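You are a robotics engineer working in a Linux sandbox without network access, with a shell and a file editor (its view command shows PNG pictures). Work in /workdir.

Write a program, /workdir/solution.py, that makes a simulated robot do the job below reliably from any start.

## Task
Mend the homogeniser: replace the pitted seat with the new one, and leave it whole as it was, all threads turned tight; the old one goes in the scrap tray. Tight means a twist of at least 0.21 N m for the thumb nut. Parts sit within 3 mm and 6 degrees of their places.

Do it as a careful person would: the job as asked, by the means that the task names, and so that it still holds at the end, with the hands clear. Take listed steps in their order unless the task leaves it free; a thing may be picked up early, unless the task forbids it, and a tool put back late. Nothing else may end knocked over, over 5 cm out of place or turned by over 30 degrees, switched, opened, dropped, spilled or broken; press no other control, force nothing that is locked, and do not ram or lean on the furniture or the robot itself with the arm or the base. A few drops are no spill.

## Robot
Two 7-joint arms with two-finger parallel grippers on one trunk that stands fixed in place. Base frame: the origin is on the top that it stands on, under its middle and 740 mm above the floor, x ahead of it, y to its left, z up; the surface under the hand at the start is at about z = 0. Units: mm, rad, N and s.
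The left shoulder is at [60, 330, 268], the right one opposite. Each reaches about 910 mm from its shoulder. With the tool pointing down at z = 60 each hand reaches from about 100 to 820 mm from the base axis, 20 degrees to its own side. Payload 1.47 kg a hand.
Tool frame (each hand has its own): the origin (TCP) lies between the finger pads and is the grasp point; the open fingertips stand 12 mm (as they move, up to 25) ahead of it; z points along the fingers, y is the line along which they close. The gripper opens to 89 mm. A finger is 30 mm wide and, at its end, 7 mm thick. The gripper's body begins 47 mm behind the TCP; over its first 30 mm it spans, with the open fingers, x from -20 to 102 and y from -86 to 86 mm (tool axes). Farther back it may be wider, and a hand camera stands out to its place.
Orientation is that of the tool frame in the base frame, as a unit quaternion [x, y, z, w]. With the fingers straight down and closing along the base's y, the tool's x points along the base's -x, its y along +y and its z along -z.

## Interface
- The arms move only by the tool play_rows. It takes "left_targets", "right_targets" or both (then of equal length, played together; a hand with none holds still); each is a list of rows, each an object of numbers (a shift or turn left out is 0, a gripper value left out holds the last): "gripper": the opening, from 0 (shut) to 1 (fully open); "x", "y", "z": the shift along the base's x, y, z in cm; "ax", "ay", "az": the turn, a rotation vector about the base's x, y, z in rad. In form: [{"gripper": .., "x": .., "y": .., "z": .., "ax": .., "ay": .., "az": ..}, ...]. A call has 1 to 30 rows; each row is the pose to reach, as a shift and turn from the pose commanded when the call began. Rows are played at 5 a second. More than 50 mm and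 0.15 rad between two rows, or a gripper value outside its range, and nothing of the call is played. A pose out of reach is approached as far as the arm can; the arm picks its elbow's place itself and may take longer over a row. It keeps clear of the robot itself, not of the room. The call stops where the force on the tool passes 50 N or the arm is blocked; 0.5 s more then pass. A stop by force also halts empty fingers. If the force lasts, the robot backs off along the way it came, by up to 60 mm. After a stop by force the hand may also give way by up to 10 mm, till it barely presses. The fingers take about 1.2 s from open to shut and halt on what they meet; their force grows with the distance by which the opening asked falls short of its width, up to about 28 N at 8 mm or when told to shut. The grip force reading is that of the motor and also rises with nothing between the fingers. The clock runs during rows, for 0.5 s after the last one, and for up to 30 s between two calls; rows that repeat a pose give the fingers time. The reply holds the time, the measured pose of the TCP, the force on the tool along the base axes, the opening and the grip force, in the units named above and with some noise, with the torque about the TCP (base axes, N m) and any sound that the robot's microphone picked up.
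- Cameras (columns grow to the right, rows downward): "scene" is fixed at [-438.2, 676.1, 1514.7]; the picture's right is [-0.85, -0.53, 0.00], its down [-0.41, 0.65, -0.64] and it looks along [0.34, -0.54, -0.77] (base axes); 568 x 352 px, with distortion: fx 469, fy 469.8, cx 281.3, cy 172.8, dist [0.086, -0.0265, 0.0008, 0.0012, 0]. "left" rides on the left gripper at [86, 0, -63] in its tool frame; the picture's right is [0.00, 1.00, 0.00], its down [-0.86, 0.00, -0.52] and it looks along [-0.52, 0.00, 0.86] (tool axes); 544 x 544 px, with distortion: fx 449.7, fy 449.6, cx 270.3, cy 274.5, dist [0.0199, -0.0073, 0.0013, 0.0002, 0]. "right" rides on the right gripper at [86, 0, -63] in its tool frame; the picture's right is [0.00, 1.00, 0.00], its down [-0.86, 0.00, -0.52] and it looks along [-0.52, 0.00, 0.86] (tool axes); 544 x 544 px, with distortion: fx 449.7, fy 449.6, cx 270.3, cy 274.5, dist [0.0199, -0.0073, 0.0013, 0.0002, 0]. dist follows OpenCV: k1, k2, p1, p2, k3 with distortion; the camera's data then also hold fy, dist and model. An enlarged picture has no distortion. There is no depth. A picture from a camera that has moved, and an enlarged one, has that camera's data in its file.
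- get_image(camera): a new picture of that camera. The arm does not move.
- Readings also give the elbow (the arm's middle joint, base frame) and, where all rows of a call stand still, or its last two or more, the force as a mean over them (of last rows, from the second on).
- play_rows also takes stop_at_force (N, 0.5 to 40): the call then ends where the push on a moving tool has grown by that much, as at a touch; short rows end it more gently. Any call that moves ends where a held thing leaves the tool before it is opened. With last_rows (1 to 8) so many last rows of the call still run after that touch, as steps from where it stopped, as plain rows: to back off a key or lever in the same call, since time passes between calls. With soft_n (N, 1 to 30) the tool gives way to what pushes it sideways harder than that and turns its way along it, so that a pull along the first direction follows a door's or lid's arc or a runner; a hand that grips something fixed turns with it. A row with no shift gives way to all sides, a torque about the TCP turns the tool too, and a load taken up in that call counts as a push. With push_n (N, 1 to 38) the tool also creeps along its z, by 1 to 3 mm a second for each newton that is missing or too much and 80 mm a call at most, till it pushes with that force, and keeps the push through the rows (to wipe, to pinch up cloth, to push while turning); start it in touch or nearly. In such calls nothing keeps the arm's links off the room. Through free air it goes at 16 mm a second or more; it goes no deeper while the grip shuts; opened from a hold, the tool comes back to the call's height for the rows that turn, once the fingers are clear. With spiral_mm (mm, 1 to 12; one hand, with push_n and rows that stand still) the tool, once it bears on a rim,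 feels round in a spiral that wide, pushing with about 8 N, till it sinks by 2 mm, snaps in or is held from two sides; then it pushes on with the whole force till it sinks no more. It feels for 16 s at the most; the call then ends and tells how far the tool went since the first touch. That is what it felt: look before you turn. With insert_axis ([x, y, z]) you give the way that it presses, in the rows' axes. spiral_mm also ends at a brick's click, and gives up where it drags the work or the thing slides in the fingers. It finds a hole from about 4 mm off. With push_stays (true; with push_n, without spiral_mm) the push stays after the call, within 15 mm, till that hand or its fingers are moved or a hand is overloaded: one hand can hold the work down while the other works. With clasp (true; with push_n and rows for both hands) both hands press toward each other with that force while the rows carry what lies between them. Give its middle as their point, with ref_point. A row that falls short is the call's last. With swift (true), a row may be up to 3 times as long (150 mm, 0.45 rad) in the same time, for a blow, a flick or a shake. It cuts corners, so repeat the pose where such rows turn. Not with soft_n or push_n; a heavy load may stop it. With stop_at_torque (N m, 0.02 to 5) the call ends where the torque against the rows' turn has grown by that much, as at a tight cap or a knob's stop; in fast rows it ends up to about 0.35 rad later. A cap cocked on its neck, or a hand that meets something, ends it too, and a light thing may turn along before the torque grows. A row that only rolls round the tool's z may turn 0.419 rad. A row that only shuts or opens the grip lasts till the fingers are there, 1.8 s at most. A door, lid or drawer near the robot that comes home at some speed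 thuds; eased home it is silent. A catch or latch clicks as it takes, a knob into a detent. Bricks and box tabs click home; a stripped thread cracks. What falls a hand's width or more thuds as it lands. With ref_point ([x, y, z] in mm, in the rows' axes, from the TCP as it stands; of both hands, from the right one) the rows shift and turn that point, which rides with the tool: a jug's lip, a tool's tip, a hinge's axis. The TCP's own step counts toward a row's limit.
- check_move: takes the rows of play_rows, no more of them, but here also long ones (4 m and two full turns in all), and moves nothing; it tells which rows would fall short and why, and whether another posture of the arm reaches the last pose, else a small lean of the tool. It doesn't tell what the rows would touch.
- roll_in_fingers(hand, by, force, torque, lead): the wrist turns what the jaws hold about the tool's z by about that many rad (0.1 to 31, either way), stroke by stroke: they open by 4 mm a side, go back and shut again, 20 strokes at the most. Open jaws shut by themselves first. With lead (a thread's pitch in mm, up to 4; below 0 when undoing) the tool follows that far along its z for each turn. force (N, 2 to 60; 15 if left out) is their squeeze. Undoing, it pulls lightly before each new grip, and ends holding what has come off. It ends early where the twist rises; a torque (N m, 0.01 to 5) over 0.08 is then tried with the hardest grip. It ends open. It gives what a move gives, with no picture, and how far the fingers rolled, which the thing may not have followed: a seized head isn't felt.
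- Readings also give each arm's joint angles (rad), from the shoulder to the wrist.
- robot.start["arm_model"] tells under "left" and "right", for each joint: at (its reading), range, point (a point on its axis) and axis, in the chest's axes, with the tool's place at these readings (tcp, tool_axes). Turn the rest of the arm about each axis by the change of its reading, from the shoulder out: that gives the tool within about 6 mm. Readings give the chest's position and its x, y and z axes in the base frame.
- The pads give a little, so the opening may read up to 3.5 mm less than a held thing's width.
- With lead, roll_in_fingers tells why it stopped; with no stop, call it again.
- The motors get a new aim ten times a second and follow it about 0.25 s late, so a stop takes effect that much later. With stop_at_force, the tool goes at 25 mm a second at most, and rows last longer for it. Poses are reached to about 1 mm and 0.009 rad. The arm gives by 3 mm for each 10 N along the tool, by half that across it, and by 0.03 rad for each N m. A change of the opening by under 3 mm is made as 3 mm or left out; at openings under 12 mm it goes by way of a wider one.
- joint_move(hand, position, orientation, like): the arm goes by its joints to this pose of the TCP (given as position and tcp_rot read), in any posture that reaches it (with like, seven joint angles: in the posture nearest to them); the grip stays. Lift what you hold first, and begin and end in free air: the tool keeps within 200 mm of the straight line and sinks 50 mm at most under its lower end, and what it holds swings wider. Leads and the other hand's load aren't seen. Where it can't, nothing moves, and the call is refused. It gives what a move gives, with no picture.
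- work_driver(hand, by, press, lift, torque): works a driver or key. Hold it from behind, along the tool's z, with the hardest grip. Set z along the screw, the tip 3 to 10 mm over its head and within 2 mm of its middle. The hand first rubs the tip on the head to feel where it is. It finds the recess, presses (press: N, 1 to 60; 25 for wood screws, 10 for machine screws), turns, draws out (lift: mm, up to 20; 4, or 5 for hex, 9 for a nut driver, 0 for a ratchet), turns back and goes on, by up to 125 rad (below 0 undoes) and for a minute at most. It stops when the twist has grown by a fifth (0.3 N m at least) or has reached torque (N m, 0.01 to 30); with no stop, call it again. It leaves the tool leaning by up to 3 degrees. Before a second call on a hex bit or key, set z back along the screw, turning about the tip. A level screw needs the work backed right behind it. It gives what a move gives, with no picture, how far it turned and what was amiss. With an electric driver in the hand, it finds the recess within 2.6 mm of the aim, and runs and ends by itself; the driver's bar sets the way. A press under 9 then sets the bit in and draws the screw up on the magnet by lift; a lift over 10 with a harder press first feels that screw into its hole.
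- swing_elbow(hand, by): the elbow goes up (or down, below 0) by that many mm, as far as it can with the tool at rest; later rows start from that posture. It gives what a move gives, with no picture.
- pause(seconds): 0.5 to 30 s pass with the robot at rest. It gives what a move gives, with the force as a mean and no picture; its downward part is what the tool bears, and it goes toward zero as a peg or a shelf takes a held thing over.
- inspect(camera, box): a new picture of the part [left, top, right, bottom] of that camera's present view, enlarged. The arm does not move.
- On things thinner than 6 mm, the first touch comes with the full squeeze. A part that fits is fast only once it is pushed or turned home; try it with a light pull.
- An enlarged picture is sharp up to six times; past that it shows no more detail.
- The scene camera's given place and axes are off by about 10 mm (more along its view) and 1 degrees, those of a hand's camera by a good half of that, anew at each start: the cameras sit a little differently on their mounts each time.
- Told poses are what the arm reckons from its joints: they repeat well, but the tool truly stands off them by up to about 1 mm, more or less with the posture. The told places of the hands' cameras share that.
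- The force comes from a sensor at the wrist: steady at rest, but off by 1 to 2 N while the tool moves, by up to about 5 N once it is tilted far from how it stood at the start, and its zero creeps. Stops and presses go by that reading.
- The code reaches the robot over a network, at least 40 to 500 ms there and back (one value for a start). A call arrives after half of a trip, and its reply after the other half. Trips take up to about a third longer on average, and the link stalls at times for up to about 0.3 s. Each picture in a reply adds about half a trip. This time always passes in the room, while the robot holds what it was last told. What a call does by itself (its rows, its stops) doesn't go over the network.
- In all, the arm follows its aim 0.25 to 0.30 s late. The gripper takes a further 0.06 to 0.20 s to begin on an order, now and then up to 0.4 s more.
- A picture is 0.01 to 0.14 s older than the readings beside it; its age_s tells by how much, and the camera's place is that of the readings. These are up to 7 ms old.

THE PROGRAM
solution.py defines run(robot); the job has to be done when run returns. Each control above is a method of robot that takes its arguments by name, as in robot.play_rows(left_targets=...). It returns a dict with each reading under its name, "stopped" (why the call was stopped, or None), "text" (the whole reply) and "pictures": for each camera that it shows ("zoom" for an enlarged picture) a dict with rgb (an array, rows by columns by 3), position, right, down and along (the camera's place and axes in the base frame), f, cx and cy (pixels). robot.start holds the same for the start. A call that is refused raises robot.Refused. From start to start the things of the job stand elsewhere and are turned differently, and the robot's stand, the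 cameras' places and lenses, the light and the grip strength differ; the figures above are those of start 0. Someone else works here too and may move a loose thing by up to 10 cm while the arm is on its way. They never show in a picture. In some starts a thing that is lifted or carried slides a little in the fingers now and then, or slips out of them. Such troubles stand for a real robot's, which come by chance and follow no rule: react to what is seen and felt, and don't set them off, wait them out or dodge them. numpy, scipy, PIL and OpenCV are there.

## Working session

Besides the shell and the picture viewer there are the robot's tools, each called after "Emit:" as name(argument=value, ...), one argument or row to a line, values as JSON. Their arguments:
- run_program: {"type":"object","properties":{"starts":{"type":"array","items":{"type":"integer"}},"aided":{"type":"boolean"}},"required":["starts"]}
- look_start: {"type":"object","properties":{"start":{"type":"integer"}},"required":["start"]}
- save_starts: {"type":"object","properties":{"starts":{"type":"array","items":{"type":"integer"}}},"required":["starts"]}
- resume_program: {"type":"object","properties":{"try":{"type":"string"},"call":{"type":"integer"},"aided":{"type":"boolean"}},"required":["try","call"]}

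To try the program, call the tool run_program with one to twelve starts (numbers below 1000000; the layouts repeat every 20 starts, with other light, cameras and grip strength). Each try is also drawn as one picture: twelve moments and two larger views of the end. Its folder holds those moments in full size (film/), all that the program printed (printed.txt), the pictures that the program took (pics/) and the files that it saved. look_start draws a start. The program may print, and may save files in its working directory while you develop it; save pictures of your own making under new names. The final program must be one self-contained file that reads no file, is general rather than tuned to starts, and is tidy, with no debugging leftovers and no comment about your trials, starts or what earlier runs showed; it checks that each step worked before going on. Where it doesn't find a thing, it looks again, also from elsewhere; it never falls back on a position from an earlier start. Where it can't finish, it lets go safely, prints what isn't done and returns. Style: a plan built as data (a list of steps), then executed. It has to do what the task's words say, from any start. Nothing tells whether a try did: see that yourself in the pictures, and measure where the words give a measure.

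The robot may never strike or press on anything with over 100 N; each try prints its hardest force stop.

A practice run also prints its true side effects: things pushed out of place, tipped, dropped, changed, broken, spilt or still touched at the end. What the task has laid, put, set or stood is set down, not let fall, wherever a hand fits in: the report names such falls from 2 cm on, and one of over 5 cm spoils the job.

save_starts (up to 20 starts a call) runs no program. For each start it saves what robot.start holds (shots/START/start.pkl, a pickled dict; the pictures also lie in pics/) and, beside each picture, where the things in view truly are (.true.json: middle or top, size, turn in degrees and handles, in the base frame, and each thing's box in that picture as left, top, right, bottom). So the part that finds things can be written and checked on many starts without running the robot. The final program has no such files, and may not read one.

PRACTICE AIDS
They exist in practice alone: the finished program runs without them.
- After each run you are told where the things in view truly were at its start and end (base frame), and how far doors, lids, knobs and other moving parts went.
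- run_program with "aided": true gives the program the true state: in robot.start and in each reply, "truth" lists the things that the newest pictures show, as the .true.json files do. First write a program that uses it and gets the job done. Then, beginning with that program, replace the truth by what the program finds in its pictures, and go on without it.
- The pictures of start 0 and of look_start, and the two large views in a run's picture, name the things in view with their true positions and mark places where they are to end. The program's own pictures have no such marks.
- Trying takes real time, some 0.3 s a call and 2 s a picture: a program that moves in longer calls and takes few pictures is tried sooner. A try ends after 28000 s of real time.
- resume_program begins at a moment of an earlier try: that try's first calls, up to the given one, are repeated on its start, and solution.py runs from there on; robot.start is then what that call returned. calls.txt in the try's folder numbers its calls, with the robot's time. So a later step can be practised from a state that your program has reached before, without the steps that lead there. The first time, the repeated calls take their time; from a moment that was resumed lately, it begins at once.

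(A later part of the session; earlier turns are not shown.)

```bash
cd /workdir; cat src/2_vision.py; cat dev/spy.py | cut -c1-260
```

```text
# ------------------------------------------------------------------------------------------------ seeing

# The least and the most of log(red / green), log(blue / green) and log(brightness), against the bare bench.
COLOURS = {
    "bench": ((-0.035, -0.035, -0.45), (0.035, 0.035, 0.35)),
    "red": ((0.65, -0.6, -2.0), (2.5, 0.3, 0.6)),
    "green": ((-2.5, -1.2, -1.5), (-0.35, -0.25, 0.6)),
    "tan": ((0.06, -0.7, -1.5), (0.3, -0.13, 0.8)),
    "rust": ((0.2, -1.2, -2.2), (0.65, -0.25, 0.5)),
    "blue": ((-1.2, 0.2, -2.5), (0.1, 1.8, 0.6)),
    "black": ((-0.2, -0.2, -4.0), (0.2, 0.2, -0.15)),
    "steel": ((-0.3, -0.22, -1.3), (0.15, 0.2, 2.0)),
}
EDGE_CONTRAST = 0.3     # the step in tone that counts as half an edge
MODEL_ERROR = 0.5       # by which a true edge may stand off its model


def camera_pose(picture):
    axes = np.array([picture["right"], picture["down"], picture["along"]], float).T
    return frame(picture["position"], Rotation.from_matrix(axes))


class View:
    """A picture, the true pose of its camera, the shapes that stand before it, and the bench's colour in it.

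    Its grain tells for each pixel how clearly an edge runs there, by a vector at twice its normal's angle.
    """

    def __init__(self, picture, pose, screens=(), white=None):
        self.rgb = np.asarray(picture["rgb"], np.float32)
        self.pose, self.eye, self.screens = pose, pose[:3, 3], screens
        self.focal = np.array([picture["f"], picture.get("fy", picture["f"])])
        self.centre = np.array([picture["cx"], picture["cy"]])
        self.distortion = np.asarray(picture.get("dist", np.zeros(5)), float)
        self.tones = cv2.GaussianBlur(np.sqrt(self.rgb + 12), (0, 0), 0.8)
        self.levels = np.log(cv2.GaussianBlur(self.rgb, (0, 0), 2) + 4)
        slope = np.hypot(*np.gradient(self.levels[..., 1]))
        self.plain = cv2.GaussianBlur(slope, (0, 0), 2) < 0.012
        self.white = self.bench_colour() if white is None else white
        dx, dy = (cv2.Sobel(self.tones, cv2.CV_32F, *order, scale=0.125) for order in ((1, 0), (0, 1)))
        xx, yy, xy = (dx * dx).sum(2), (dy * dy).sum(2), (dx * dy).sum(2)
        steep = np.sqrt(xx + yy)
        sharp = 2.5 * np.maximum(steep - cv2.GaussianBlur(steep, (0, 0), 2), 0.05 * steep)     # shadows are soft
        self.grain = unit(np.dstack([xx - yy, 2 * xy])) * (sharp ** 2 / (sharp ** 2 + EDGE_CONTRAST ** 2))[..., None]

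    def project(self, points):
        local = (np.asarray(points, float) - self.eye) @ self.pose[:3, :3]
        depth = np.maximum(local[..., 2], 1.0)
        x, y = np.clip(local[..., 0] / depth, -1.5, 1.5), np.clip(local[..., 1] / depth, -1.5, 1.5)
        k1, k2, p1, p2, k3 = self.distortion
        square = x * x + y * y
        radial = 1 + square * (k1 + square * (k2 + square * k3))
        bent = np.stack([x * radial + 2 * p1 * x * y + p2 * (square + 2 * x * x),
                         y * radial + 2 * p2 * x * y + p1 * (square + 2 * y * y)], -1)
        return bent * self.focal + self.centre

    def contains(self, pixels):
        return ((pixels >= 3) & (pixels <= np.array(self.rgb.shape[1::-1]) - 4)).all(-1)

    def shows(self, points, others=()):
        return self.contains(self.project(points)) & ~hidden([*self.screens, *others], points, self.eye)

    def pick(self, image, points):
        """What the image holds in the pixels that show the points."""
        pixels = np.clip(np.rint(self.project(points)), 0, np.array(self.rgb.shape[1::-1]) - 1).astype(int)
        return image[pixels[..., 1], pixels[..., 0]]

    def bench_colour(self):
        """The colour of the plain area that covers the most ground in front of the robot."""
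        areas, _ = ndimage.label(ndimage.binary_opening(self.plain, iterations=4))
        ground = grid(380, 8) * (0.45, 1, 0) + (270, 0, 0)
        found = self.pick(areas, ground[self.shows(ground)])
        return np.median(self.levels[areas == np.bincount(found[found > 0], minlength=2).argmax()], axis=0)

    def coloured(self, colour):
        red, green, blue = np.moveaxis(self.levels - self.white, 2, 0)
        low, high = COLOURS[colour]
        hue = np.dstack([red - green, blue - green, green])
        return ((hue > low) & (hue < high)).all(2)

    def bare(self):
        return ndimage.binary_opening(self.coloured("bench") & self.plain, iterations=6)

    def outline(self, shapes, pose):
        """The edges of a body that face this view: their points, their normals in the picture and their weights."""
        eye = apply(inverse(pose), self.eye)
        parts = [(points, tangents, np.full(len(points), shape.weight))
                 for shape in shapes if shape.weight for points, tangents in shape.edges(eye, 1.0)]
        points, tangents, weights = (np.concatenate(column) for column in zip(*parts))
        keep = ~hidden(shapes, points, eye)
        points, ahead = apply(pose, points[keep]), apply(pose, (points + 0.1 * tangents)[keep])
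        along = unit(self.project(ahead) - self.project(points))
        lengths = np.linalg.norm(np.cross(unit(ahead - points), unit(points - self.eye)), axis=1)
        return points, np.c_[-along[:, 1], along[:, 0]], weights[keep] * lengths

    def without(self, shapes):
        """The view with the edges of the shapes, and of the fingers, rubbed out."""
        rubbed, view = np.zeros(self.rgb.shape[:2], bool), copy.copy(self)
        points = np.vstack([points for shape in (*shapes, *self.screens) for points, _ in shape.edges(self.eye, 0.3)])
        pixels = self.project(points[~hidden([*shapes, *self.screens], points, self.eye)])
        rubbed[tuple(np.rint(pixels[self.contains(pixels)]).astype(int).T[::-1])] = True
        view.grain = self.grain * ~ndimage.binary_dilation(rubbed, iterations=3)[..., None]
        return view

    def nearest_edges(self, pixels, normals, reach):
        """For each pixel, how far along its normal the best edge lies, and how clear that is (0 to 1)."""
        offsets = np.arange(-np.ceil(reach) - 1.5, np.ceil(reach) + 1.6, 0.5)
        across = pixels[:, None] + offsets[None, :, None] * normals[:, None]
        sideways = np.c_[normals[:, 1], -normals[:, 0]][:, None]
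        profile = sum(sample(self.tones, across + k * sideways) for k in (-1.2, 0, 1.2)) / 3
        slope = np.linalg.norm(profile[:, 2:] - profile[:, :-2], axis=2)
        before, here, after, offsets = slope[:, :-2], slope[:, 1:-1], slope[:, 2:], offsets[2:-2]
        clear = here / (here + EDGE_CONTRAST)
        merit = ((here >= before) & (here > after)) * clear * np.exp(-(offsets / reach) ** 2)
        rows, best = np.arange(len(pixels)), merit.argmax(1)
        before, here, after = before[rows, best], here[rows, best], after[rows, best]
        fine = 0.25 * (after - before) / np.maximum(2 * here - before - after, 1e-6)
        misses = offsets[best] + np.clip(fine, -0.25, 0.25)
        grain = unit(sample(self.grain, (pixels + misses[:, None] * normals)[None])[0])
        aligned = np.clip(((grain * doubled(normals)).sum(1) - 0.4) / 0.4, 0, 1)
        return misses, clear[rows, best] * (merit[rows, best] > 0) * aligned


def doubled(normals):
    x, y = normals.T
    return np.c_[x * x - y * y, 2 * x * y]


def overall(matches, normals, weights):
    """The mean of how well a body's edges match. Both directions must count, or a line could pass for the body."""
    shares = weights[:, None] * (normals @ np.linalg.eigh(normals.T * weights @ normals)[1]) ** 2 + 1e-9
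    return np.sqrt(np.maximum(matches @ shares / shares.sum(0), 0).prod(-1))


def sample(image, pixels):
    pixels = pixels.astype(np.float32)
    return cv2.remap(image, pixels[..., 0], pixels[..., 1], cv2.INTER_LINEAR, borderMode=cv2.BORDER_REPLICATE)


def patches(shifts, size):
    """The shifts in groups, within which a body looks much the same."""
    keys = np.rint(shifts[:, :2] / size) @ (1000, 1)
    return [shifts[keys == key] for key in np.unique(keys)]


def search(view, shapes, trials, blur, others=(), count=8):
    """Slides a body about and returns the few best placings; each trial is a pose and the shifts to try with it."""
    grain, found = cv2.GaussianBlur(view.grain, (0, 0), blur), []
    for pose, some in ((pose, some) for pose, shifts in trials for some in patches(shifts, view.eye[2] / 4)):
        middle = some.mean(0)
        points, normals, weights = view.outline(shapes, shift(*middle) @ pose)
        open_to_view = np.flatnonzero(~hidden(others, points, view.eye))
        if len(open_to_view) < 12:
            continue
        few = open_to_view[np.linspace(0, len(open_to_view) - 1, min(len(open_to_view), 160)).astype(int)]
        pixels = view.project(points[few][None] + (some - middle)[:, None])
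        matches = np.einsum("spk,pk->sp", sample(grain, pixels), doubled(normals[few])) * view.contains(pixels)
        scores = overall(matches, normals[few], weights[few])
        found += [(scores[k], shift(*some[k]) @ pose) for k in np.argsort(-scores)[:30]]
    best, corners = [], points_on(shapes, 20)
    for _, pose in sorted(found, key=lambda item: -item[0]):
        pixels = view.project(apply(pose, corners))
        if all(np.abs(pixels - other).max() > 2.5 * blur for _, other in best):
            best.append((pose, pixels))
        if len(best) == count:
            break
    return [pose for pose, _ in best]


def fit(view, shapes, pose, leeway, others, reach, axes, least_shown):
    """Draws a body's edges onto those in the view, from up to reach pixels off.

    The leeway tells how far the pose may go along and about the given axes; a 0 keeps that part as it is.
    Returns the pose and the share of its edges that the view bears out. Hidden edges do not count against it,
    as long as the share least_shown is left.
    """
    stiffness = 1 / np.maximum(np.r_[leeway[:3], np.radians(leeway[3:])], 1e-6) ** 2
    slack = max(1.0, MODEL_ERROR * view.focal[0] / np.linalg.norm(pose[:3, 3] - view.eye))
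    gone, support = np.zeros(6), 0.0
    for near in np.r_[np.geomspace(reach, 1.5 * slack, 6), 1.5 * slack]:
        points, normals, weights = view.outline(shapes, pose)
        shown, whole = view.shows(points, others), weights.sum()
        if shown.sum() < 12:
            return pose, 0.0
        points, normals, weights = points[shown], normals[shown], weights[shown]
        pivot = shift(*pose[:3, 3] - axes[:3, 3]) @ axes
        pixels, local = view.project(points), apply(inverse(pivot), points)
        slopes = np.transpose([((view.project(apply(pivot @ nudge(1e-4 * axis), local)) - pixels) * normals).sum(1)
                               for axis in np.eye(6)]) * 1e4
        misses, clear = view.nearest_edges(pixels, normals, near)
        step = np.zeros(6)
        for _ in range(8):
            heed = slopes.T * weights * clear ** 2 / (1 + ((misses - slopes @ step) / max(0.5, near / 3)) ** 2)
            step = np.linalg.solve(heed @ slopes + np.diag(stiffness), heed @ misses - stiffness * gone)
        gone += step
        pose = pivot @ nudge(step) @ inverse(pivot) @ pose
        borne = np.minimum(clear / 0.5, 1) * (np.abs(misses - slopes @ step) < slack)
        support = overall(borne, normals, weights) * min(1, weights.sum() / (least_shown * whole))
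    return pose, support


def hand_eye(sightings, points, guess):
    """From pairs of a camera's pose and the pose at which it saw an upright body on the bench, works out
    the change of the camera's pose on its mount, and the body's pose, with which they all agree."""

    def unpack(values):
        return nudge(values[:6]), guess @ upright(values[6], values[7], 0, values[8])

    def image(camera, pose):
        local = apply(inverse(camera) @ pose, points)
        return 450 * local[:, :2] / local[:, 2:]

    def misses(values):
        change, pose = unpack(values)
        pixels = [image(camera @ change, pose) - image(camera, seen) for camera, seen in sightings]
        return np.r_[np.ravel(pixels) / np.sqrt(len(points)), values[:3] / 20, values[3:6] / 0.04]

    return unpack(optimize.least_squares(misses, np.zeros(9), x_scale=[1] * 3 + [0.01] * 3 + [1] * 3).x)




# ---------------- spy (development only)
import builtins, pickle, time as _time, traceback
_LOG = open('log.txt', 'w'); _SHOTS = []; _S = dict(t=0, truth={}, job=None, read=None)
def log(*a): builtins.print(f"{_S['t']:6.1f}", *a, file=_LOG, flush=True)
def print(*a): log('PRINT', *a); builtins.print(f"{_S['t']:.0f}", *a)
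def _f(p): return f"({p[0,3]:.1f},{p[1,3]:.1f},{p[2,3]:.1f} y{yaw_of(p):.1f} t{tilt_of(p):.1f})"
_NAMES = {'block': 'homogeniser block', 'guide': 'valve guide', 'plunger': 'valve plunger', 'spring': 'valve spring', 'first nut': 'thumb nut', 'second nut': 'thumb nut'}
def _true(thing, pose):
    L = _S['truth'].get(_NAMES.get(thing.name, thing.name))
    if not L or pose is None: return ''
    c = apply(pose, thing.middle); t = min(L, key=lambda t: np.linalg.norm(c - t['centre']))
    return f"err {np.round(c - t['centre'], 1)} true yaw {t['yaw']} tilt {t['tilt']}"
class _Spy:
    def __init__(s, r): s.r = r; s.start = r.start; s.Refused = r.Refused; s.n = 0
    def __getattr__(s, name):
        def call(**kw):
            r = getattr(s.r, name)(**kw); s.n += 1
            if r.get('truth'):
                for n in {t['name'] for t in r['truth']}: _S['truth'][n] = [t for t in r['truth'] if t['name'] == n]
            if 'time' in r: _S['t'] = r['time']
            if 'spiral_mm' in kw: log('SPIRAL')
            if name == 'check_move':
                if 'short' in r['text']: log('CHECK', r['text'][:200])
            elif name != 'get_image':
                h = kw.get('hand') or ('left' if 'left_targets' in kw else 'right'); rows = kw.get(h + '_targets', [])
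                P = frame(r[h + '_position'], Rotation.from_quat(r[h + '_tcp_rot']))
                extra = [l[:170] for l in r['text'].split('\n') if l.strip() and not l.startswith(('time', 'left_', 'right_', 'chest', 'left joints', 'right joints', 'stopped', 'stops so'))]
                log(f"  #{s.n} {h[0]} {name[:4]}{len(rows)} {r[h+'_position']} h{heading_of(P):.0f} F{r[h+'_contact_force']} Tz{r[h+'_ft_torque'][2]} g{r[h+'_finger_gap']} J{np.degrees(r[h+'_joint angles']).round().astype(int).tolist()}".replace(', ',','), (r[
            else: _S['pic'] = r['pictures'][kw['camera']]
            return r
        return call
def _wrap(cls, name, after=None, before=None):
    old = getattr(cls, name)
    def new(self, *a, **k):
        if before: before(self, *a, **k)
        out = old(self, *a, **k)
        if after: after(self, out, *a, **k)
        return out
    setattr(cls, name, new)
def _looked(hand, view):
    job = _S['job']
    _SHOTS.append(dict(tag=_S.get('step', ''), hand=hand.side, pic=_S['pic'], cam=view.pose, tool=hand.pose, gap=hand.gap, white=view.white, truth=dict(_S['truth']), t=_S['t'], fits=[],
        belief={t.name: (getattr(t.on, 'name', None) if not isinstance(t.on, Hand) else 'HAND', t.pose) for t in job.scene.known()}))
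    log(f"  look {len(_SHOTS)-1}")
def _recognised(scene, out, view, thing, *a, **k):
    _SHOTS[-1]['fits'].append((thing.name, *out))
    log(f"    see {thing.name} {out[1]:.2f}", '' if out[0] is None else _f(out[0]), _true(thing, out[0]), 'HELD' if isinstance(thing.on, Hand) else '')
_wrap(Hand, 'look', _looked); _wrap(Scene, 'recognise', _recognised)
_wrap(Job, '__init__', lambda job, *a: _S.update(job=job))
for _n in {s[0] for s in PLAN} | {'free_hand'}:
    _wrap(Job, _n, before=lambda job, *a, _n=_n: (_S.update(step=f"{_n} {' '.join(a)}"), log('STEP', _n, *a, f"cpu {_time.process_time():.0f}")))
_wrap(Job, 'calibrate', lambda job, *a: log('mount', job.hand.side, np.round(step_between(shift(86, 0, -63) @ spin('y', -31.1) @ spin('z', 90), job.hand.camera) * ([1]*3 + [57.3]*3), 2), _f(job.block.pose)))
_STATES = {}
def _state(job):
    name = lambda on: None if on is None else on.side if isinstance(on, Hand) else on.name
    return dict(things={t.name: (name(t.on), t.offset) for t in job.things.values()}, fallen=[t.name for t in job.things.values() if t.fallen], bare=np.packbits(job.bench.bare), hand=job.hand.side,
        hands={h.side: {k: getattr(h, k) for k in ('aim', 'camera', 'white', 'pose', 'gap', 'wrist', 'twist', 'bend', 'posture')} for h in job.hands})
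def _keep(job, *a, _n): _STATES[_S['spy'].n] = (( _n, *a), _state(job)); log('   state at call', _S['spy'].n)
for _n in {s[0] for s in PLAN}: _wrap(Job, _n, before=lambda job, *a, _n=_n: _keep(job, *a, _n=_n))
def _played(hand, out, *a, **k):
    d = step_between(hand.aim, hand.pose); _LOG.write(f"        dev {np.round(d[:3], 1)} {np.round(np.degrees(d[3:]), 1)}\n") if _DEV else 0
_DEV = False
_wrap(Hand, 'play', _played)
_RESUME = _EXTRA = None
_TURNS = {}
def _noted(hand, out, reply):
    hand.twist = reply[f'{hand.side}_ft_torque'][2]
    if _S['job'] and _S.get('step', '').startswith(('run_down', 'tighten', 'inspect')):
        for n in ('first nut', 'second nut'):
            nut = _S['job'].things[n]; L = [t for t in _S['truth'].get('thumb nut', []) if np.linalg.norm((nut.centre - t['centre'])[:2]) < 8]
            if L: tot, last = _TURNS.get(n, (0, L[0]['yaw'])); _TURNS[n] = (tot + wrap(last - L[0]['yaw']), L[0]['yaw'])
_wrap(Hand, 'note', _noted)
if hasattr(Job, 'tighten'): _wrap(Job, 'tighten', lambda job, *a: _TURNS and print('turns', [round(v[0]) for v in _TURNS.values()]), lambda job, *a: _TURNS and print('before', [round(v[0]) for v in _TURNS.values()]))
_run = run
def run(robot):
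    spy = _S['spy'] = _Spy(robot)
    if _RESUME:
        import base64, zlib
        spy.n, step, st = pickle.loads(zlib.decompress(base64.b64decode(_RESUME)))
        PLAN[:] = PLAN[PLAN.index(step):]
        if _EXTRA: PLAN[:] = list(_EXTRA[0]) + PLAN[:_EXTRA[1]]
        spy.start = dict(robot.start, pictures={s: dict(position=[0, 0, 0], right=[1, 0, 0], down=[0, 1, 0], along=[0, 0, 1]) for s in ('left', 'right')})
        def restore(job, *a):
            by = {**job.things, **{h.side: h for h in job.hands}, None: None}
            for n, (on, off) in st['things'].items(): job.things[n].on, job.things[n].offset = by[on], off
            for n in st.get('fallen', []): job.things[n].fallen = True
            for h in job.hands: vars(h).update(dict(bend=50, posture=[0.536, 0.213, 0.222, 1.597, -0.047, 1.335, 0] if h.sign > 0 else [-1.058, -0.51, 0.48, 2.098, 0.23, 1.508, 0]), **st['hands'][h.side]) if 'bend' not in st['hands'][h.side] else vars(h).updat
            job.hand = by[st['hand']]; job.bench.bare = np.unpackbits(st['bare'])[:job.bench.bare.size].reshape(job.bench.bare.shape) > 0
        for s in ('left', 'right'):
            for k, v in (('position', [0, 0, 0]), ('tcp_rot', [0, 0, 0, 1]), ('finger_gap', 0), ('ft_torque', [0, 0, 0]), ('joint angles', [0] * 7)): spy.start.setdefault(f'{s}_{k}', v)
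        _wrap(Job, '__init__', restore)
    try: _run(spy)
    except Exception: print(traceback.format_exc()[-900:])
    finally: pickle.dump(_SHOTS, open('log.pkl', 'wb')); pickle.dump(_STATES, open('states.pkl', 'wb'))
```

```bash
cd /workdir; grep -n "STEP\|PRINT" runs/052_start110/log.txt | cut -c1-120 | sed -n 1,60p; awk '/STEP scrap/{f=1} f' runs/052_start110/log.txt | cut -c1-190 | head -150
```

```text
2:   0.0 STEP survey cpu 0
28:  44.2 STEP calibrate left cpu 53
47: 115.8 STEP calibrate right cpu 58
67: 164.9 STEP unscrew first nut cpu 64
147: 337.0 STEP unscrew second nut cpu 66
231: 525.4 STEP take_off yoke cpu 68
252: 563.1 STEP take_off guide cpu 70
283: 619.3 STEP scrap pitted seat cpu 75
300: 671.6 PRINT scrap pitted seat: the pitted seat slipped out of the fingers
301: 671.6 STEP free_hand cpu 76
305: 675.0 STEP scrap pitted seat cpu 76
352: 778.9 STEP fit new seat cpu 83
370: 817.4 PRINT fit new seat: the new seat slipped out of the fingers
371: 817.4 STEP free_hand cpu 86
376: 822.8 STEP fit new seat cpu 86
478:1050.5 PRINT fit new seat: no hand gets a close look at the new seat
479:1050.5 STEP free_hand cpu 204
484:1060.9 STEP fit new seat cpu 204
578:1242.3 PRINT fit new seat: the fingers missed the new seat
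579:1242.3 STEP free_hand cpu 302
584:1249.0 STEP fit new seat cpu 302
595:1273.0 PRINT fit new seat: the fingers missed the new seat
596:1273.0 STEP free_hand cpu 312
601:1279.9 STEP fit new seat cpu 312
705:1480.3 PRINT fit new seat: no hand gets a close look at the new seat
706:1480.3 STEP free_hand cpu 426
711:1490.5 STEP fit new seat cpu 426
815:1698.4 PRINT fit new seat: no hand gets a close look at the new seat
816:1698.4 STEP free_hand cpu 549
821:1709.3 STEP fit new seat cpu 549
926:1924.8 PRINT fit new seat: no hand gets a close look at the new seat
927:1924.8 STEP free_hand cpu 678
932:1935.8 STEP fit new seat cpu 678
1038:2147.8 PRINT fit new seat: no hand gets a close look at the new seat
1039:2147.8 STEP free_hand cpu 803
1044:2164.7 PRINT Not done: fit new seat; fit guide; fit plunger; fit spring; fit yoke; fit second nut; fit first nut; r
 619.3 STEP scrap pitted seat cpu 75
 628.7   #264 l play30 [329.7,599.3,399.3] h-3 F[0.5,0.6,0.5] Tz0.0 g38.8 J[-5,-21,-31,106,-10,92,-38]  
 630.0   #265 l play1 [329.1,620.3,399.3] h0 F[0.3,0.5,0.3] Tz0.0 g38.8 J[-6,-18,-33,103,-10,92,-38]  
 637.5   #267 r play30 [302.2,-483.2,189.7] h-107 F[-0.5,-0.1,0.0] Tz0.03 g17.6 J[-18,-36,-14,154,-9,61,83]  
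 637.5   look 28
 637.5     see scrap tray 0.96 (314.2,-484.5,0.0 y72.2 t0.0) err [ 0.2 -0.5 -0.5] true yaw -108.0 tilt 0 
 646.2   #270 r play30 [259.1,-328.1,247.9] h12 F[-0.1,-0.2,-0.5] Tz0.01 g41.6 J[23,-62,-15,156,-13,85,5]  
 651.4   #271 r play20 [233.2,-236.2,189.9] h84 F[-0.1,0.0,-0.2] Tz0.01 g41.6 J[51,-64,-19,166,-18,77,-37]  
 651.4   look 29
 651.4     see block 0.87 (233.8,-235.7,0.0 y84.2 t0.0) err [ 0.8  0.3 -0.5] true yaw -96.0 tilt 0 
 651.4     see pitted seat 0.85 (233.8,-235.7,23.8 y84.2 t0.0) err [-0.2 -0.7 -0.2] true yaw -96.0 tilt 0 
 655.5   #274 r play5 [233.4,-236.3,189.9] h84 F[-0.1,0.0,-0.3] Tz0.01 g41.6 J[52,-64,-20,166,-18,77,-37]  
 657.5   #275 r play5 [233.0,-236.3,85.6] h84 F[0.0,0.1,-0.2] Tz0.01 g41.6 J[46,-52,-27,179,-27,53,-38]  
 660.9   #276 r play12 [233.2,-235.7,55.8] h84 F[0.1,0.1,-0.4] Tz0.01 g41.6 J[49,-44,-34,181,-35,43,-34]  
 662.7   #277 r play1 [233.5,-235.6,56.0] h84 F[-0.1,-0.2,-0.2] Tz0.01 g24.0 J[49,-44,-34,181,-35,43,-34]  
 668.1   #278 r play22 [233.4,-235.4,160.8] h84 F[0.0,-0.1,-1.0] Tz0.02 g24.0 J[53,-64,-24,170,-23,73,-35]  
 671.6   #280 r play30 [246.0,-274.1,247.9] h53 F[0.3,-0.2,-0.3] Tz-0.01 g0.0 J[44,-65,-18,157,-16,87,-16] stopped in row 11 (right hand): the held thing left the tool; the commanded pose is
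 671.6 PRINT scrap pitted seat: the pitted seat slipped out of the fingers
 671.6 STEP free_hand cpu 76
 673.8   #281 r play1 [245.9,-273.9,247.8] h53 F[0.1,0.0,-0.3] Tz0.01 g40.0 J[44,-65,-18,157,-16,87,-16]  
 675.0   #282 r play1 [245.9,-273.9,247.8] h53 F[0.0,0.0,-0.5] Tz0.01 g40.0 J[44,-65,-18,157,-16,87,-16]  
 675.0    state at call 282
 675.0 STEP scrap pitted seat cpu 76
 682.6   #284 r play30 [278.6,-375.2,247.8] h-100 F[-0.1,-0.1,-0.5] Tz0.0 g18.0 J[-10,-53,-1,155,-1,79,89]  
 686.3   #285 r play13 [314.3,-485.0,189.4] h-107 F[0.0,-0.3,-0.6] Tz0.01 g18.0 J[-20,-33,-11,153,-7,59,82]  
 686.3   look 30
 686.3     see scrap tray 0.98 (314.5,-484.3,0.0 y72.4 t0.0) err [ 0.5 -0.3 -0.5] true yaw -108.0 tilt 0 
 695.4   #288 r play30 [253.7,-298.9,247.7] h8 F[-0.1,-0.1,-0.4] Tz0.01 g42.0 J[23,-61,-9,157,-8,84,11]  
 697.7   #289 r play6 [245.7,-274.5,187.4] h23 F[0.1,-0.3,-0.5] Tz0.03 g42.0 J[28,-62,-10,167,-9,75,3]  
 697.7   look 31
 697.7     see pitted seat 0.00   
 697.7     see pitted seat 0.00   
 697.7     see pitted seat 0.83 (243.0,-265.1,29.6 y53.0 t0.6) err [ 0.1 -0.1 -0.4] true yaw -118.0 tilt 0 
 697.7     see pitted seat 0.00   
 705.8   #292 r play18 [245.2,-257.4,187.6] h75 F[-0.6,-0.8,-0.3] Tz0.0 g48.0 J[48,-42,-10,157,-18,82,-29]  
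 707.2   #293 r play2 [245.2,-257.6,150.0] h75 F[-0.3,-1.0,-0.5] Tz-0.02 g48.0 J[48,-39,-13,162,-20,75,-27]  
 714.3   #294 r play30 [245.1,-257.9,74.4] h75 F[-0.2,-1.0,-0.3] Tz-0.02 g48.0 J[47,-27,-15,169,-24,56,-24]  
 716.5   #295 r play6 [245.6,-257.3,59.5] h75 F[0.1,-1.1,-0.5] Tz-0.05 g48.0 J[47,-23,-15,169,-24,52,-23]  
 718.3   #296 r play1 [242.4,-256.8,59.5] h75 F[-8.8,3.2,1.9] Tz-0.22 g23.6 J[47,-23,-15,169,-24,52,-23]  
 723.4   #297 r play20 [245.3,-257.4,158.9] h75 F[-0.2,-0.7,-1.1] Tz-0.02 g23.6 J[48,-40,-12,161,-19,76,-28]  
 729.3   #300 r play18 [279.8,-32.5,59.5] h90 F[-0.2,-0.7,-0.9] Tz-0.01 g23.6 J[58,10,0,134,-13,54,-22]  
 729.3   look 32
 729.3     see pitted seat 0.79 (280.2,-42.1,29.5 y90.1 t0.0) err [ 0.2 -2.1 -0.5] true yaw -104.0 tilt 1 HELD
 732.2   #302 r play3 [279.5,-32.8,41.7] h90 F[-0.2,-0.8,-1.0] Tz0.0 g23.6 J[58,13,0,134,-13,51,-21]  
 734.6   #303 r play8 [280.4,-32.3,29.5] h90 F[-0.3,-0.8,0.3] Tz0.0 g23.6 J[61,15,-3,134,-13,49,-22] stopped in row 7 (right hand): the force on the tool changed by as much as was asked; the
 736.2   #304 r play1 [280.4,-32.4,29.5] h90 F[-0.3,-0.7,-0.3] Tz0.0 g41.6 J[61,15,-3,134,-13,49,-22]  
 738.0   #305 r play4 [280.0,-32.4,70.0] h90 F[-0.2,-0.6,-0.2] Tz-0.01 g41.6 J[61,9,-2,133,-12,55,-23]  
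 742.1   #307 r play10 [279.9,-40.1,130.3] h60 F[-0.3,-0.2,-0.6] Tz0.0 g41.6 J[56,-12,-4,147,-1,45,-7]  
 742.1   look 33
 742.1     see pitted seat 0.91 (280.3,-39.9,-0.0 y90.0 t0.0) err [ 0.3  0.1 -0. ] true yaw -104.0 tilt 0 
 742.1     see pitted seat 0.00   
 745.4   #310 r play1 [279.9,-40.1,130.2] h60 F[-0.1,-0.2,-0.6] Tz0.0 g41.6 J[56,-12,-4,147,-1,45,-7]  
 747.2   #311 r play4 [280.2,-39.8,51.7] h60 F[-0.2,-0.2,-0.2] Tz0.0 g41.6 J[56,0,-3,151,0,29,-8]  
 749.8   #312 r play8 [280.2,-40.1,32.6] h60 F[-0.3,-0.4,-0.6] Tz0.0 g41.6 J[56,4,-3,151,1,25,-8]  
 751.6   #313 r play1 [280.2,-40.2,32.8] h60 F[-0.1,-0.5,-0.2] Tz0.01 g23.6 J[56,4,-3,151,1,25,-8]  
 754.1   #314 r play7 [280.1,-40.3,62.4] h60 F[-0.2,-0.2,-1.4] Tz0.0 g23.6 J[55,-2,-3,151,0,31,-8]  
 761.7   #316 r play30 [295.9,-243.1,319.8] h-10 F[-0.2,-0.3,-1.0] Tz0.01 g23.6 J[31,-46,-7,139,-5,87,37]  
 767.6   #317 r play24 [313.9,-485.3,67.1] h-17 F[-0.1,-0.2,-0.9] Tz0.01 g23.6 J[19,-24,-57,162,-34,37,10]  
 767.6   look 34
 767.6     see pitted seat 0.97 (313.8,-485.7,34.1 y-17.2 t0.3) err [-0.2 -0.7 -0.9] true yaw 179.0 tilt 0 HELD
 770.6   #319 r play3 [314.1,-483.8,48.9] h-17 F[-0.2,-0.3,-1.3] Tz0.01 g23.6 J[22,-19,-60,163,-33,31,10]  
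 773.0   #320 r play8 [314.4,-484.5,36.5] h-17 F[-0.3,-0.8,0.2] Tz0.0 g23.6 J[25,-15,-63,163,-30,27,8] stopped in row 7 (right hand): the force on the tool changed by as much as was asked; t
 774.6   #321 r play1 [314.4,-484.5,36.5] h-17 F[0.0,-0.4,-0.6] Tz0.01 g41.6 J[25,-15,-63,163,-30,27,8]  
 776.5   #322 r play4 [314.2,-483.8,76.5] h-17 F[0.0,0.1,-0.8] Tz-0.01 g41.6 J[17,-26,-54,162,-34,39,11]  
 778.9   #324 r play4 [314.4,-484.8,190.1] h-17 F[0.0,-0.3,-0.5] Tz-0.01 g41.6 J[14,-43,-40,151,-29,67,11]  
 778.9   look 35
 778.9     see scrap tray 0.94 (314.6,-483.7,0.0 y72.3 t0.0) err [ 0.6  0.3 -0.5] true yaw -108.0 tilt 0 
 778.9     see pitted seat 0.73 (315.8,-484.7,4.0 y-17.7 t0.0) err [0.8 0.3 0. ] true yaw 178.0 tilt 0 
 778.9    state at call 325
 778.9 STEP fit new seat cpu 83
 784.0   #327 r play11 [329.9,-620.0,400.0] h0 F[-0.1,-0.5,-0.6] Tz0.01 g41.6 J[27,-30,-53,102,-24,97,-25]  
 789.3   #329 l play18 [293.6,320.6,190.1] h0 F[0.2,0.4,0.6] Tz0.0 g41.6 J[1,-49,2,162,1,67,2]  
 789.3   look 36
 789.3     see spares tray 1.00 (306.2,317.8,-0.0 y-90.4 t0.0) err [ 0.2 -0.2 -0.5] true yaw -90.0 tilt 0 
 789.3     see new seat 0.69 (299.0,318.0,4.0 y-90.4 t0.0) err [ 1. -0. -0.] true yaw -90.0 tilt 0 
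 792.4   #332 l play1 [298.1,318.2,189.3] h-0 F[0.2,0.3,0.4] Tz0.02 g41.6 J[1,-48,2,162,1,66,1]  
 794.7   #333 l play6 [297.5,318.0,55.7] h-0 F[0.3,0.3,0.3] Tz0.02 g41.6 J[1,-26,3,175,2,32,1]  
 797.3   #334 l play8 [297.9,317.9,35.5] h-0 F[0.1,0.4,-0.1] Tz0.0 g41.6 J[1,-20,3,175,2,25,1]  
 799.1   #335 l play1 [298.4,317.9,35.9] h-0 F[0.4,0.2,0.5] Tz0.0 g24.0 J[1,-20,3,175,2,25,1]  
 801.3   #336 l play6 [297.8,317.2,62.1] h-0 F[0.0,0.6,-0.7] Tz0.0 g24.0 J[1,-28,3,175,2,34,1]  
 809.0   #338 l play30 [240.2,-176.1,177.2] h-86 F[0.2,0.4,-0.2] Tz0.01 g24.0 J[41,18,33,106,-12,60,-7]  
 811.8   #339 l play9 [233.2,-236.3,159.4] h-96 F[0.1,0.4,-0.3] Tz0.01 g24.0 J[47,31,33,92,-18,63,-12]  
 811.8   look 37
 811.8     see block 0.91 (235.4,-237.5,0.0 y84.9 t0.0) err [ 0.4 -0.5 -0.5] true yaw -95.0 tilt 0 
 811.8     see new seat 0.87 (233.2,-235.2,126.7 y-95.8 t0.3) err [ 0.2  0.8 -0.3] true yaw 175.0 tilt 0 HELD
 814.9   #341 l play1 [234.7,-239.3,160.1] h-95 F[0.1,0.5,-0.4] Tz0.03 g24.0 J[47,31,33,91,-18,63,-11]  
 817.4   #342 l play30 [234.5,-238.1,140.5] h-95 F[0.2,0.5,-0.1] Tz0.02 g0.0 J[47,32,32,93,-19,60,-11] stopped in row 8 (left hand): the held thing left the tool; the commanded pose is now t
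 817.4 PRINT fit new seat: the new seat slipped out of the fingers
 817.4 STEP free_hand cpu 86
 819.5   #343 l play1 [234.4,-237.9,140.3] h-95 F[0.4,0.5,0.4] Tz0.02 g40.0 J[47,32,32,93,-19,60,-11]  
 820.8   #344 l play1 [233.5,-234.6,140.6] h-96 F[0.6,0.5,0.3] Tz0.02 g40.0 J[47,32,32,93,-19,61,-11]  
 822.8   #345 l play5 [232.9,-234.5,190.9] h-96 F[0.2,0.6,-0.1] Tz0.02 g40.0 J[47,29,34,89,-17,67,-13]  
 822.8    state at call 345
 822.8 STEP fit new seat cpu 86
 827.2   #347 l play12 [234.4,-236.4,189.8] h-65 F[0.5,0.3,-0.2] Tz0.02 g42.8 J[50,28,28,89,-14,67,16]  
 827.2   look 38
 827.2     see block 0.73 (235.2,-236.4,0.0 y85.0 t0.0) err [ 0.2  0.6 -0.5] true yaw -95.0 tilt 0 
 827.2     see new seat 0.26 (313.8,-225.9,0.0 y85.0 t0.0) err [-0.2 -1.9 -3. ] true yaw -160.0 tilt 90 
 827.2     see new seat 0.65 (317.5,-232.8,12.0 y111.7 t90.0) err [ 0.3 -0.4  0. ] true yaw -160.0 tilt 90 
 827.2     see new seat 0.41 (235.1,-236.5,15.9 y85.0 t0.0) err [-78.9 -12.5  12.9] true yaw -160.0 tilt 90 
 841.8   #350 l play30 [295.6,308.0,328.8] h-47 F[0.2,0.4,0.0] Tz0.01 g42.8 J[18,-49,-8,139,-6,90,-34]  
 846.0   #351 l play16 [330.1,619.2,400.5] h0 F[0.3,0.5,0.5] Tz0.02 g42.8 J[2,-20,-38,103,-12,92,-35]  
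 853.1   #353 r play25 [313.7,-224.0,130.7] h111 F[-0.1,-0.4,-0.2] Tz-0.01 g41.6 J[59,-39,-38,162,-29,54,-66]  
 853.1   look 39
 853.1     see new seat 0.31 (315.2,-224.9,-0.0 y111.7 t0.0) err [ 1.2 -0.9 -3. ] true yaw -160.0 tilt 90 
 853.1     see new seat 0.81 (310.9,-215.4,12.0 y-67.5 t90.0) err [0.3 0.3 0. ] true yaw -160.0 tilt 90 
 853.1     see new seat 0.16 (234.9,-236.6,25.1 y85.0 t0.0) err [-79.1 -12.6  22.1] true yaw -160.0 tilt 90 
 865.5   #356 r play30 [257.1,-217.8,248.0] h41 F[0.0,0.0,-0.7] Tz0.0 g41.6 J[39,-53,-7,154,-6,79,-5]  
 871.8   #357 r play26 [314.4,-224.0,129.8] h-68 F[0.4,-0.7,-1.0] Tz0.0 g41.6 J[7,-32,16,162,11,50,82]  
 871.8   look 40
 871.8     see new seat 0.00   
 871.8     see new seat 0.00   
 871.8     see new seat 0.00   
 871.8     see new seat 0.15 (235.4,-236.4,33.2 y85.0 t0.0) err [-78.6 -12.4  30.2] true yaw -160.0 tilt 90 
 879.6   #360 r play24 [194.3,-236.9,259.3] h0 F[-0.4,0.3,-0.7] Tz-0.02 g88.4 J[37,-96,16,169,0,87,37]  
 879.6   look 41
 879.6     see new seat 0.30 (308.8,-223.6,-0.0 y-67.5 t0.0) err [-5.2  0.4 -3. ] true yaw -160.0 tilt 90 
 879.6     see new seat 0.76 (311.3,-215.4,12.0 y-86.8 t90.0) err [0.4 0.1 0. ] true yaw -160.0 tilt 90 
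 879.6     see new seat 0.46 (235.3,-237.1,26.1 y85.0 t0.0) err [-78.7 -13.1  23.1] true yaw -160.0 tilt 90 
 891.1   #363 r play24 [314.6,-223.8,130.3] h-70 F[0.3,-0.2,-0.9] Tz0.01 g42.0 J[6,-32,17,162,12,50,83]  
 891.1   look 42
 891.1     see new seat 0.00   
 891.1     see new seat 0.00   
 891.1     see new seat 0.00   
 891.1     see new seat 0.14 (235.2,-236.4,29.5 y85.0 t0.0) err [-78.8 -12.4  26.5] true yaw -160.0 tilt 90 
 899.1   #366 r play24 [193.9,-237.0,259.6] h0 F[-0.4,0.1,-0.9] Tz0.0 g88.4 J[36,-96,16,169,1,87,37]  
 899.1   look 43
 899.1     see new seat 0.18 (211.2,-84.6,0.0 y-86.8 t0.0) err [-102.8  139.4   -3. ] true yaw -160.0 tilt 90 
 899.1     see new seat 0.38 (352.6,-323.7,12.0 y-93.3 t90.0) err [ 42.  -91.4  -0. ] true yaw -160.0 tilt 90 
 899.1     see new seat 0.34 (194.2,-236.1,20.5 y173.5 t84.6) err [-128.8  -11.3    9.3] true yaw -160.0 tilt 90 
 899.1     see new seat 0.45 (235.3,-236.5,27.9 y85.0 t0.0) err [-78.7 -12.5  24.9] true yaw -160.0 tilt 90 
 913.7   #369 r play18 [235.1,-236.1,189.8] h56 F[-0.5,-0.3,-0.9] Tz-0.01 g42.4 J[47,-62,-17,166,-15,76,-12]  
 913.7   look 44
 913.7     see block 0.76 (234.8,-236.9,0.0 y85.4 t0.0) err [-0.2  0.1 -0.5] true yaw -95.0 tilt 0 
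 913.7     see new seat 0.19 (221.1,-455.0,-0.0 y85.4 t0.0) err [ -92.9 -231.    -3. ] true yaw -160.0 tilt 90 
 913.7     see new seat 0.36 (313.4,-202.7,12.0 y2.3 t90.0) err [-9.6 21.7 -0. ] true yaw -160.0 tilt 90 
 913.7     see new seat 0.49 (258.4,-164.0,19.4 y161.2 t75.2) err [-64.2  60.8   9.7] true yaw -160.0 tilt 90 
 913.7     see new seat 0.38 (234.3,-236.5,15.4 y85.4 t0.0) err [-79.7 -12.5  12.4] true yaw -160.0 tilt 90 
 930.1   #372 r play6 [249.2,-163.7,129.3] h75 F[-0.7,-0.6,-0.7] Tz-0.01 g42.4 J[59,-40,-20,167,-16,53,-22]  
 930.1   look 45
 930.1     see new seat 0.44 (309.4,-210.6,-0.0 y161.2 t0.0) err [-4.6 13.4 -3. ] true yaw -160.0 tilt 90 
 930.1     see new seat 0.36 (301.9,-200.5,12.0 y-59.1 t90.0) err [-7.4 15.9  0. ] true yaw -160.0 tilt 90 
 930.1     see new seat 0.51 (304.8,-203.4,5.2 y-39.0 t15.8) err [-7.6 18.8  1.8] true yaw -160.0 tilt 90 
 930.1     see new seat 0.17 (235.1,-236.9,19.6 y85.4 t0.0) err [-78.9 -12.9  16.6] true yaw -160.0 tilt 90 
 951.3   #375 r play25 [309.2,-211.1,130.0] h11 F[-0.2,0.0,-0.8] Tz-0.01 g42.4 J[39,-32,-15,162,-10,50,22]  
 951.3   look 46
 951.3     see new seat 0.00   
 951.3     see new seat 0.00   
 951.3     see new seat 0.00   
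 951.3     see new seat 0.16 (234.8,-237.2,28.6 y85.4 t0.0) err [-79.2 -13.2  25.6] true yaw -160.0 tilt 90 
```

```bash
cd /workdir; cat dev/show.py | head -50; cat dev/off.py | head -60; sed -n 470,600p runs/052_start110/log.txt | cut -c1-170 | grep -v " 0.00  " | tail -75
```

```text
# show.py RUN cols scale idx...   draws the fits of each look
exec(open('/workdir/dev/off.py').read())
def load(run): return pickle.load(open(f'/workdir/runs/{run}/log.pkl','rb'))
def view_of(e): return View(e['pic'],e['cam'],[Placed(b,e['tool']) for b in fingers(e['gap'])],e['white'])
if __name__=='__main__':
    L=load(sys.argv[1]); T=make_things(); ims=[]; sc=float(sys.argv[3])
    for i in sys.argv[4:]:
        raw=i.endswith('r'); i=int(i.rstrip('r')); e=L[i]; v=view_of(e)
        im=draw(v,[] if raw else [(T[n].shapes,p) for n,p,s in e['fits'] if p is not None],2)
        im=cv2.resize(im,None,fx=sc/2,fy=sc/2,interpolation=cv2.INTER_AREA)
        cv2.putText(im,f"{i} {e['tag']} "+' '.join(f'{s:.2f}' for n,p,s in e['fits'][:4]),(4,14),0,0.5,(255,255,0),1); ims.append(im)
    sheet(ims,int(sys.argv[2]))
def crop(run,i,half=60,sc=4,name=None,raw=False,T=make_things()):
    e=load(run)[i]; v=view_of(e); F=[f for f in e['fits'] if f[1] is not None and (name is None or f[0]==name)]; n,p,s=F[0] if name else F[-1]
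    c=np.clip(v.project(apply(p,T[n].middle)),half,544-half).astype(int)
    im=draw(v,[] if raw else [(T[n].shapes,p)],sc,(c[0]-half,c[1]-half,c[0]+half,c[1]+half)).copy()
    cv2.putText(im,f"{run[4:]} {i} {n} {s:.2f}",(4,14),0,0.5,(255,255,0),1); return im
import glob,pickle,sys,time
exec(''.join(open(f).read() for f in sorted(glob.glob('/workdir/src/*.py'))))
from PIL import Image
np.set_printoptions(precision=2,suppress=True,linewidth=180)
def draw(v,bodies,sc=2,box=None,others=()):
    im=cv2.resize(v.rgb.astype(np.uint8),None,fx=sc,fy=sc,interpolation=cv2.INTER_CUBIC)
    for sh,pose in bodies:
        P,n,w=v.outline(sh,pose)
        for p in (v.project(P[::2])+.5)*sc-.5: cv2.circle(im,(int(round(p[0]*4)),int(round(p[1]*4))),4,(255,0,0),-1,cv2.LINE_AA,2)
    if box: im=im[box[1]*sc:box[3]*sc,box[0]*sc:box[2]*sc]
    return im
def sheet(ims,cols,name='pics/a.png'):
    ims=list(ims)
    while len(ims)%cols: ims.append(ims[0]*0)
    Image.fromarray(np.vstack([np.hstack(ims[i:i+cols]) for i in range(0,len(ims),cols)])).save(name)
1136.0     see new seat 0.21 (221.6,-456.1,-0.0 y85.3 t0.0) err [ -92.4 -232.1   -3. ] true yaw -160.0 tilt 90 
1136.0     see new seat 0.17 (235.6,-487.9,12.0 y158.5 t90.0) err [ -84.4 -257.3    0. ] true yaw -160.0 tilt 90 
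1136.0     see new seat 0.34 (217.3,-222.4,40.5 y-174.5 t67.7) err [-105.     1.7   31.9] true yaw -160.0 tilt 90 
1136.0     see new seat 0.43 (234.8,-236.1,15.8 y85.3 t0.0) err [-79.2 -12.1  12.8] true yaw -160.0 tilt 90 
1150.2   #423 r play18 [194.2,-237.1,259.5] h0 F[-0.6,0.4,-0.6] Tz-0.03 g88.8 J[46,-94,12,169,-6,88,46]  
1150.2   look 61
1150.2     see new seat 0.15 (372.2,-94.2,0.0 y85.3 t0.0) err [ 58.2 129.8  -3. ] true yaw -160.0 tilt 90 
1150.2     see new seat 0.33 (351.5,-323.7,12.0 y-65.1 t90.0) err [ 41.2 -91.4  -0. ] true yaw -160.0 tilt 90 
1150.2     see new seat 0.30 (192.9,-243.9,20.5 y179.7 t88.8) err [-130.1  -20.4    8.7] true yaw -160.0 tilt 90 
1150.2     see new seat 0.47 (235.3,-236.6,28.6 y85.3 t0.0) err [-78.7 -12.6  25.6] true yaw -160.0 tilt 90 
1161.5   #426 r play18 [234.8,-236.4,189.5] h56 F[-0.7,0.3,-1.0] Tz-0.01 g41.6 J[57,-65,-24,165,-22,79,-5]  
1161.5   look 62
1161.5     see block 0.74 (234.5,-236.7,0.0 y85.4 t0.0) err [-0.5  0.3 -0.5] true yaw -95.0 tilt 0 
1161.5     see new seat 0.16 (220.3,-454.9,0.0 y85.4 t0.0) err [ -93.7 -230.9   -3. ] true yaw -160.0 tilt 90 
1161.5     see new seat 0.17 (246.5,-486.9,12.0 y122.1 t90.0) err [ -71.6 -254.9    0. ] true yaw -160.0 tilt 90 
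1161.5     see new seat 0.51 (258.3,-163.7,19.4 y158.3 t75.3) err [-64.4  61.    9.7] true yaw -160.0 tilt 90 
1161.5     see new seat 0.43 (234.0,-236.3,15.3 y85.4 t0.0) err [-80.  -12.3  12.3] true yaw -160.0 tilt 90 
1172.8   #429 r play6 [249.9,-162.6,130.0] h75 F[-0.1,-0.1,0.2] Tz0.0 g41.6 J[70,-42,-30,166,-25,55,-14]  
1172.8   look 63
1172.8     see new seat 0.16 (305.1,-190.0,0.0 y158.3 t0.0) err [-8.9 34.  -3. ] true yaw -160.0 tilt 90 
1172.8     see new seat 0.24 (334.3,-224.2,12.0 y77.2 t90.0) err [15.3 -7.7 -0. ] true yaw -160.0 tilt 90 
1172.8     see new seat 0.58 (224.5,-160.2,20.5 y175.7 t95.8) err [-80.6  62.7   7.6] true yaw -160.0 tilt 90 
1172.8     see new seat 0.20 (235.2,-236.8,20.8 y85.4 t0.0) err [-78.8 -12.8  17.8] true yaw -160.0 tilt 90 
1184.8   #432 r play4 [232.9,-161.4,130.3] h90 F[-0.2,-0.2,-0.5] Tz-0.02 g41.6 J[73,-47,-32,167,-27,58,-24]  
1184.8   look 64
1184.8     see new seat 0.21 (345.8,-233.7,0.0 y175.7 t0.0) err [31.8 -9.7 -3. ] true yaw -160.0 tilt 90 
1184.8     see new seat 0.23 (338.8,-231.7,12.0 y-140.8 t90.0) err [15.9 -6.   0. ] true yaw -160.0 tilt 90 
1184.8     see new seat 0.40 (220.1,-166.4,20.5 y-3.1 t86.4) err [-84.9  57.    9.1] true yaw -160.0 tilt 90 
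1184.8     see new seat 0.27 (233.8,-236.7,20.0 y85.4 t0.0) err [-80.2 -12.7  17. ] true yaw -160.0 tilt 90 
1200.4   #435 r play28 [194.2,-236.9,259.6] h0 F[-0.5,0.2,-0.7] Tz-0.02 g88.8 J[44,-94,13,169,-5,87,44]  
1200.4   look 65
1200.4     see new seat 0.15 (374.9,-76.0,0.0 y175.7 t0.0) err [ 60.9 148.   -3. ] true yaw -160.0 tilt 90 
1200.4     see new seat 0.39 (352.2,-323.5,12.0 y-106.1 t90.0) err [ 41.6 -91.2  -0. ] true yaw -160.0 tilt 90 
1200.4     see new seat 0.40 (252.4,-281.4,133.0 y176.3 t86.4) err [-70.6 -57.1 121.6] true yaw -160.0 tilt 90 
1200.4     see new seat 0.45 (234.6,-237.1,20.8 y85.4 t0.0) err [-79.4 -13.1  17.8] true yaw -160.0 tilt 90 
1211.8   #438 r play18 [234.5,-236.6,189.7] h55 F[-0.6,-0.3,-0.4] Tz-0.01 g41.6 J[55,-65,-23,166,-21,78,-6]  
1211.8   look 66
1211.8     see block 0.75 (234.5,-236.7,0.0 y85.4 t0.0) err [-0.5  0.3 -0.5] true yaw -95.0 tilt 0 
1211.8     see new seat 0.20 (219.4,-454.5,-0.0 y85.4 t0.0) err [ -94.6 -230.5   -3. ] true yaw -160.0 tilt 90 
1211.8     see new seat 0.09 (231.6,-492.9,12.0 y155.2 t90.0) err [ -88.3 -262.     0. ] true yaw -160.0 tilt 90 
1211.8     see new seat 0.52 (257.9,-166.7,19.4 y160.0 t75.3) err [-64.7  57.8   9.7] true yaw -160.0 tilt 90 
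1211.8     see new seat 0.39 (234.0,-236.4,15.5 y85.4 t0.0) err [-80.  -12.4  12.5] true yaw -160.0 tilt 90 
1223.2   #441 r play6 [248.5,-166.1,130.0] h75 F[-0.5,-0.2,-0.3] Tz-0.01 g41.6 J[68,-43,-30,166,-24,56,-15]  
1223.2   look 67
1223.2     see new seat 0.21 (301.9,-190.4,0.0 y160.0 t0.0) err [-12.1  33.6  -3. ] true yaw -160.0 tilt 90 
1223.2     see new seat 0.02 (186.5,-314.8,12.0 y-50.2 t90.0) err [-121.7  -97.7    0. ] true yaw -160.0 tilt 90 
1223.2     see new seat 0.49 (260.1,-169.2,20.5 y168.5 t82.4) err [-62.8  55.3   9.7] true yaw -160.0 tilt 90 
1223.2     see new seat 0.20 (235.6,-237.0,29.7 y85.4 t0.0) err [-78.4 -13.   26.7] true yaw -160.0 tilt 90 
1235.0   #444 r play4 [253.5,-160.1,130.1] h75 F[-0.4,-0.8,-0.5] Tz-0.03 g48.4 J[75,-21,-26,151,-18,68,-14]  
1236.6   #445 r play3 [253.5,-161.2,71.2] h75 F[-0.5,-0.7,-0.7] Tz-0.02 g48.4 J[75,-11,-28,155,-17,54,-14]  
1240.4   #446 r play14 [253.2,-160.7,38.4] h75 F[-0.6,-0.8,-0.3] Tz-0.01 g48.4 J[75,-4,-28,156,-16,47,-16]  
1242.3   #447 r play1 [256.0,-161.3,39.5] h76 F[6.7,-2.7,-0.4] Tz0.12 g38.0 J[75,-4,-28,156,-16,46,-16]  
1242.3 PRINT fit new seat: the fingers missed the new seat
1242.3 STEP free_hand cpu 302
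1244.1   #448 r play1 [256.0,-161.4,39.6] h76 F[-0.7,-0.9,-0.4] Tz-0.01 g49.6 J[75,-4,-28,156,-16,47,-16]  
1245.3   #449 r play1 [256.1,-161.3,39.6] h76 F[-0.6,-0.8,-0.4] Tz-0.02 g49.6 J[75,-4,-28,156,-16,47,-16]  
1249.0   #450 r play13 [253.0,-161.3,189.8] h75 F[-0.6,-0.7,-0.1] Tz-0.02 g49.6 J[74,-27,-23,145,-17,80,-14]  
1249.0    state at call 450
1249.0 STEP fit new seat cpu 302
1252.0   #452 r play6 [251.0,-168.7,129.6] h75 F[-0.6,-0.3,-0.6] Tz-0.02 g41.6 J[67,-43,-29,166,-24,55,-16]  
1252.0   look 68
1252.0     see new seat 0.14 (298.0,-304.0,-0.0 y168.5 t0.0) err [-16. -80.  -3.] true yaw -160.0 tilt 90 
1252.0     see new seat 0.03 (201.1,-330.1,12.0 y48.1 t90.0) err [-106.9  -99.3    0. ] true yaw -160.0 tilt 90 
1252.0     see new seat 0.51 (223.8,-168.1,20.5 y173.5 t96.7) err [-81.3  55.5   7.4] true yaw -160.0 tilt 90 
1252.0     see new seat 0.15 (234.5,-236.7,32.6 y85.4 t0.0) err [-79.5 -12.7  29.6] true yaw -160.0 tilt 90 
1264.8   #455 r play6 [233.4,-159.9,130.2] h90 F[-0.8,-0.9,-0.5] Tz0.01 g47.6 J[77,-26,-23,155,-22,68,-21]  
1266.4   #456 r play3 [233.0,-160.7,67.7] h90 F[-0.7,-0.4,-0.3] Tz0.01 g47.6 J[77,-15,-24,160,-22,53,-20]  
1270.3   #457 r play13 [233.1,-160.0,38.1] h90 F[-1.1,-0.9,0.6] Tz-0.01 g47.6 J[77,-8,-25,161,-22,45,-20] stopped in row 13 (right hand): the force on the tool changed by
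1273.0   #458 r play1 [229.5,-158.9,39.2] h90 F[-13.4,4.1,2.8] Tz-0.57 g37.6 J[77,-8,-24,161,-21,46,-19]  
1273.0 PRINT fit new seat: the fingers missed the new seat
1273.0 STEP free_hand cpu 312
1275.0   #459 r play1 [229.6,-159.0,39.2] h90 F[-0.8,-0.6,-0.6] Tz-0.01 g49.6 J[77,-9,-24,161,-22,46,-19]  
1276.3   #460 r play1 [229.6,-158.9,39.2] h90 F[-0.8,-0.5,-0.6] Tz0.0 g49.6 J[77,-9,-24,161,-22,46,-19]  
1279.9   #461 r play13 [232.8,-160.1,189.7] h90 F[-0.7,-0.5,-0.5] Tz0.0 g49.6 J[76,-32,-19,149,-19,80,-22]  
1279.9    state at call 461
```

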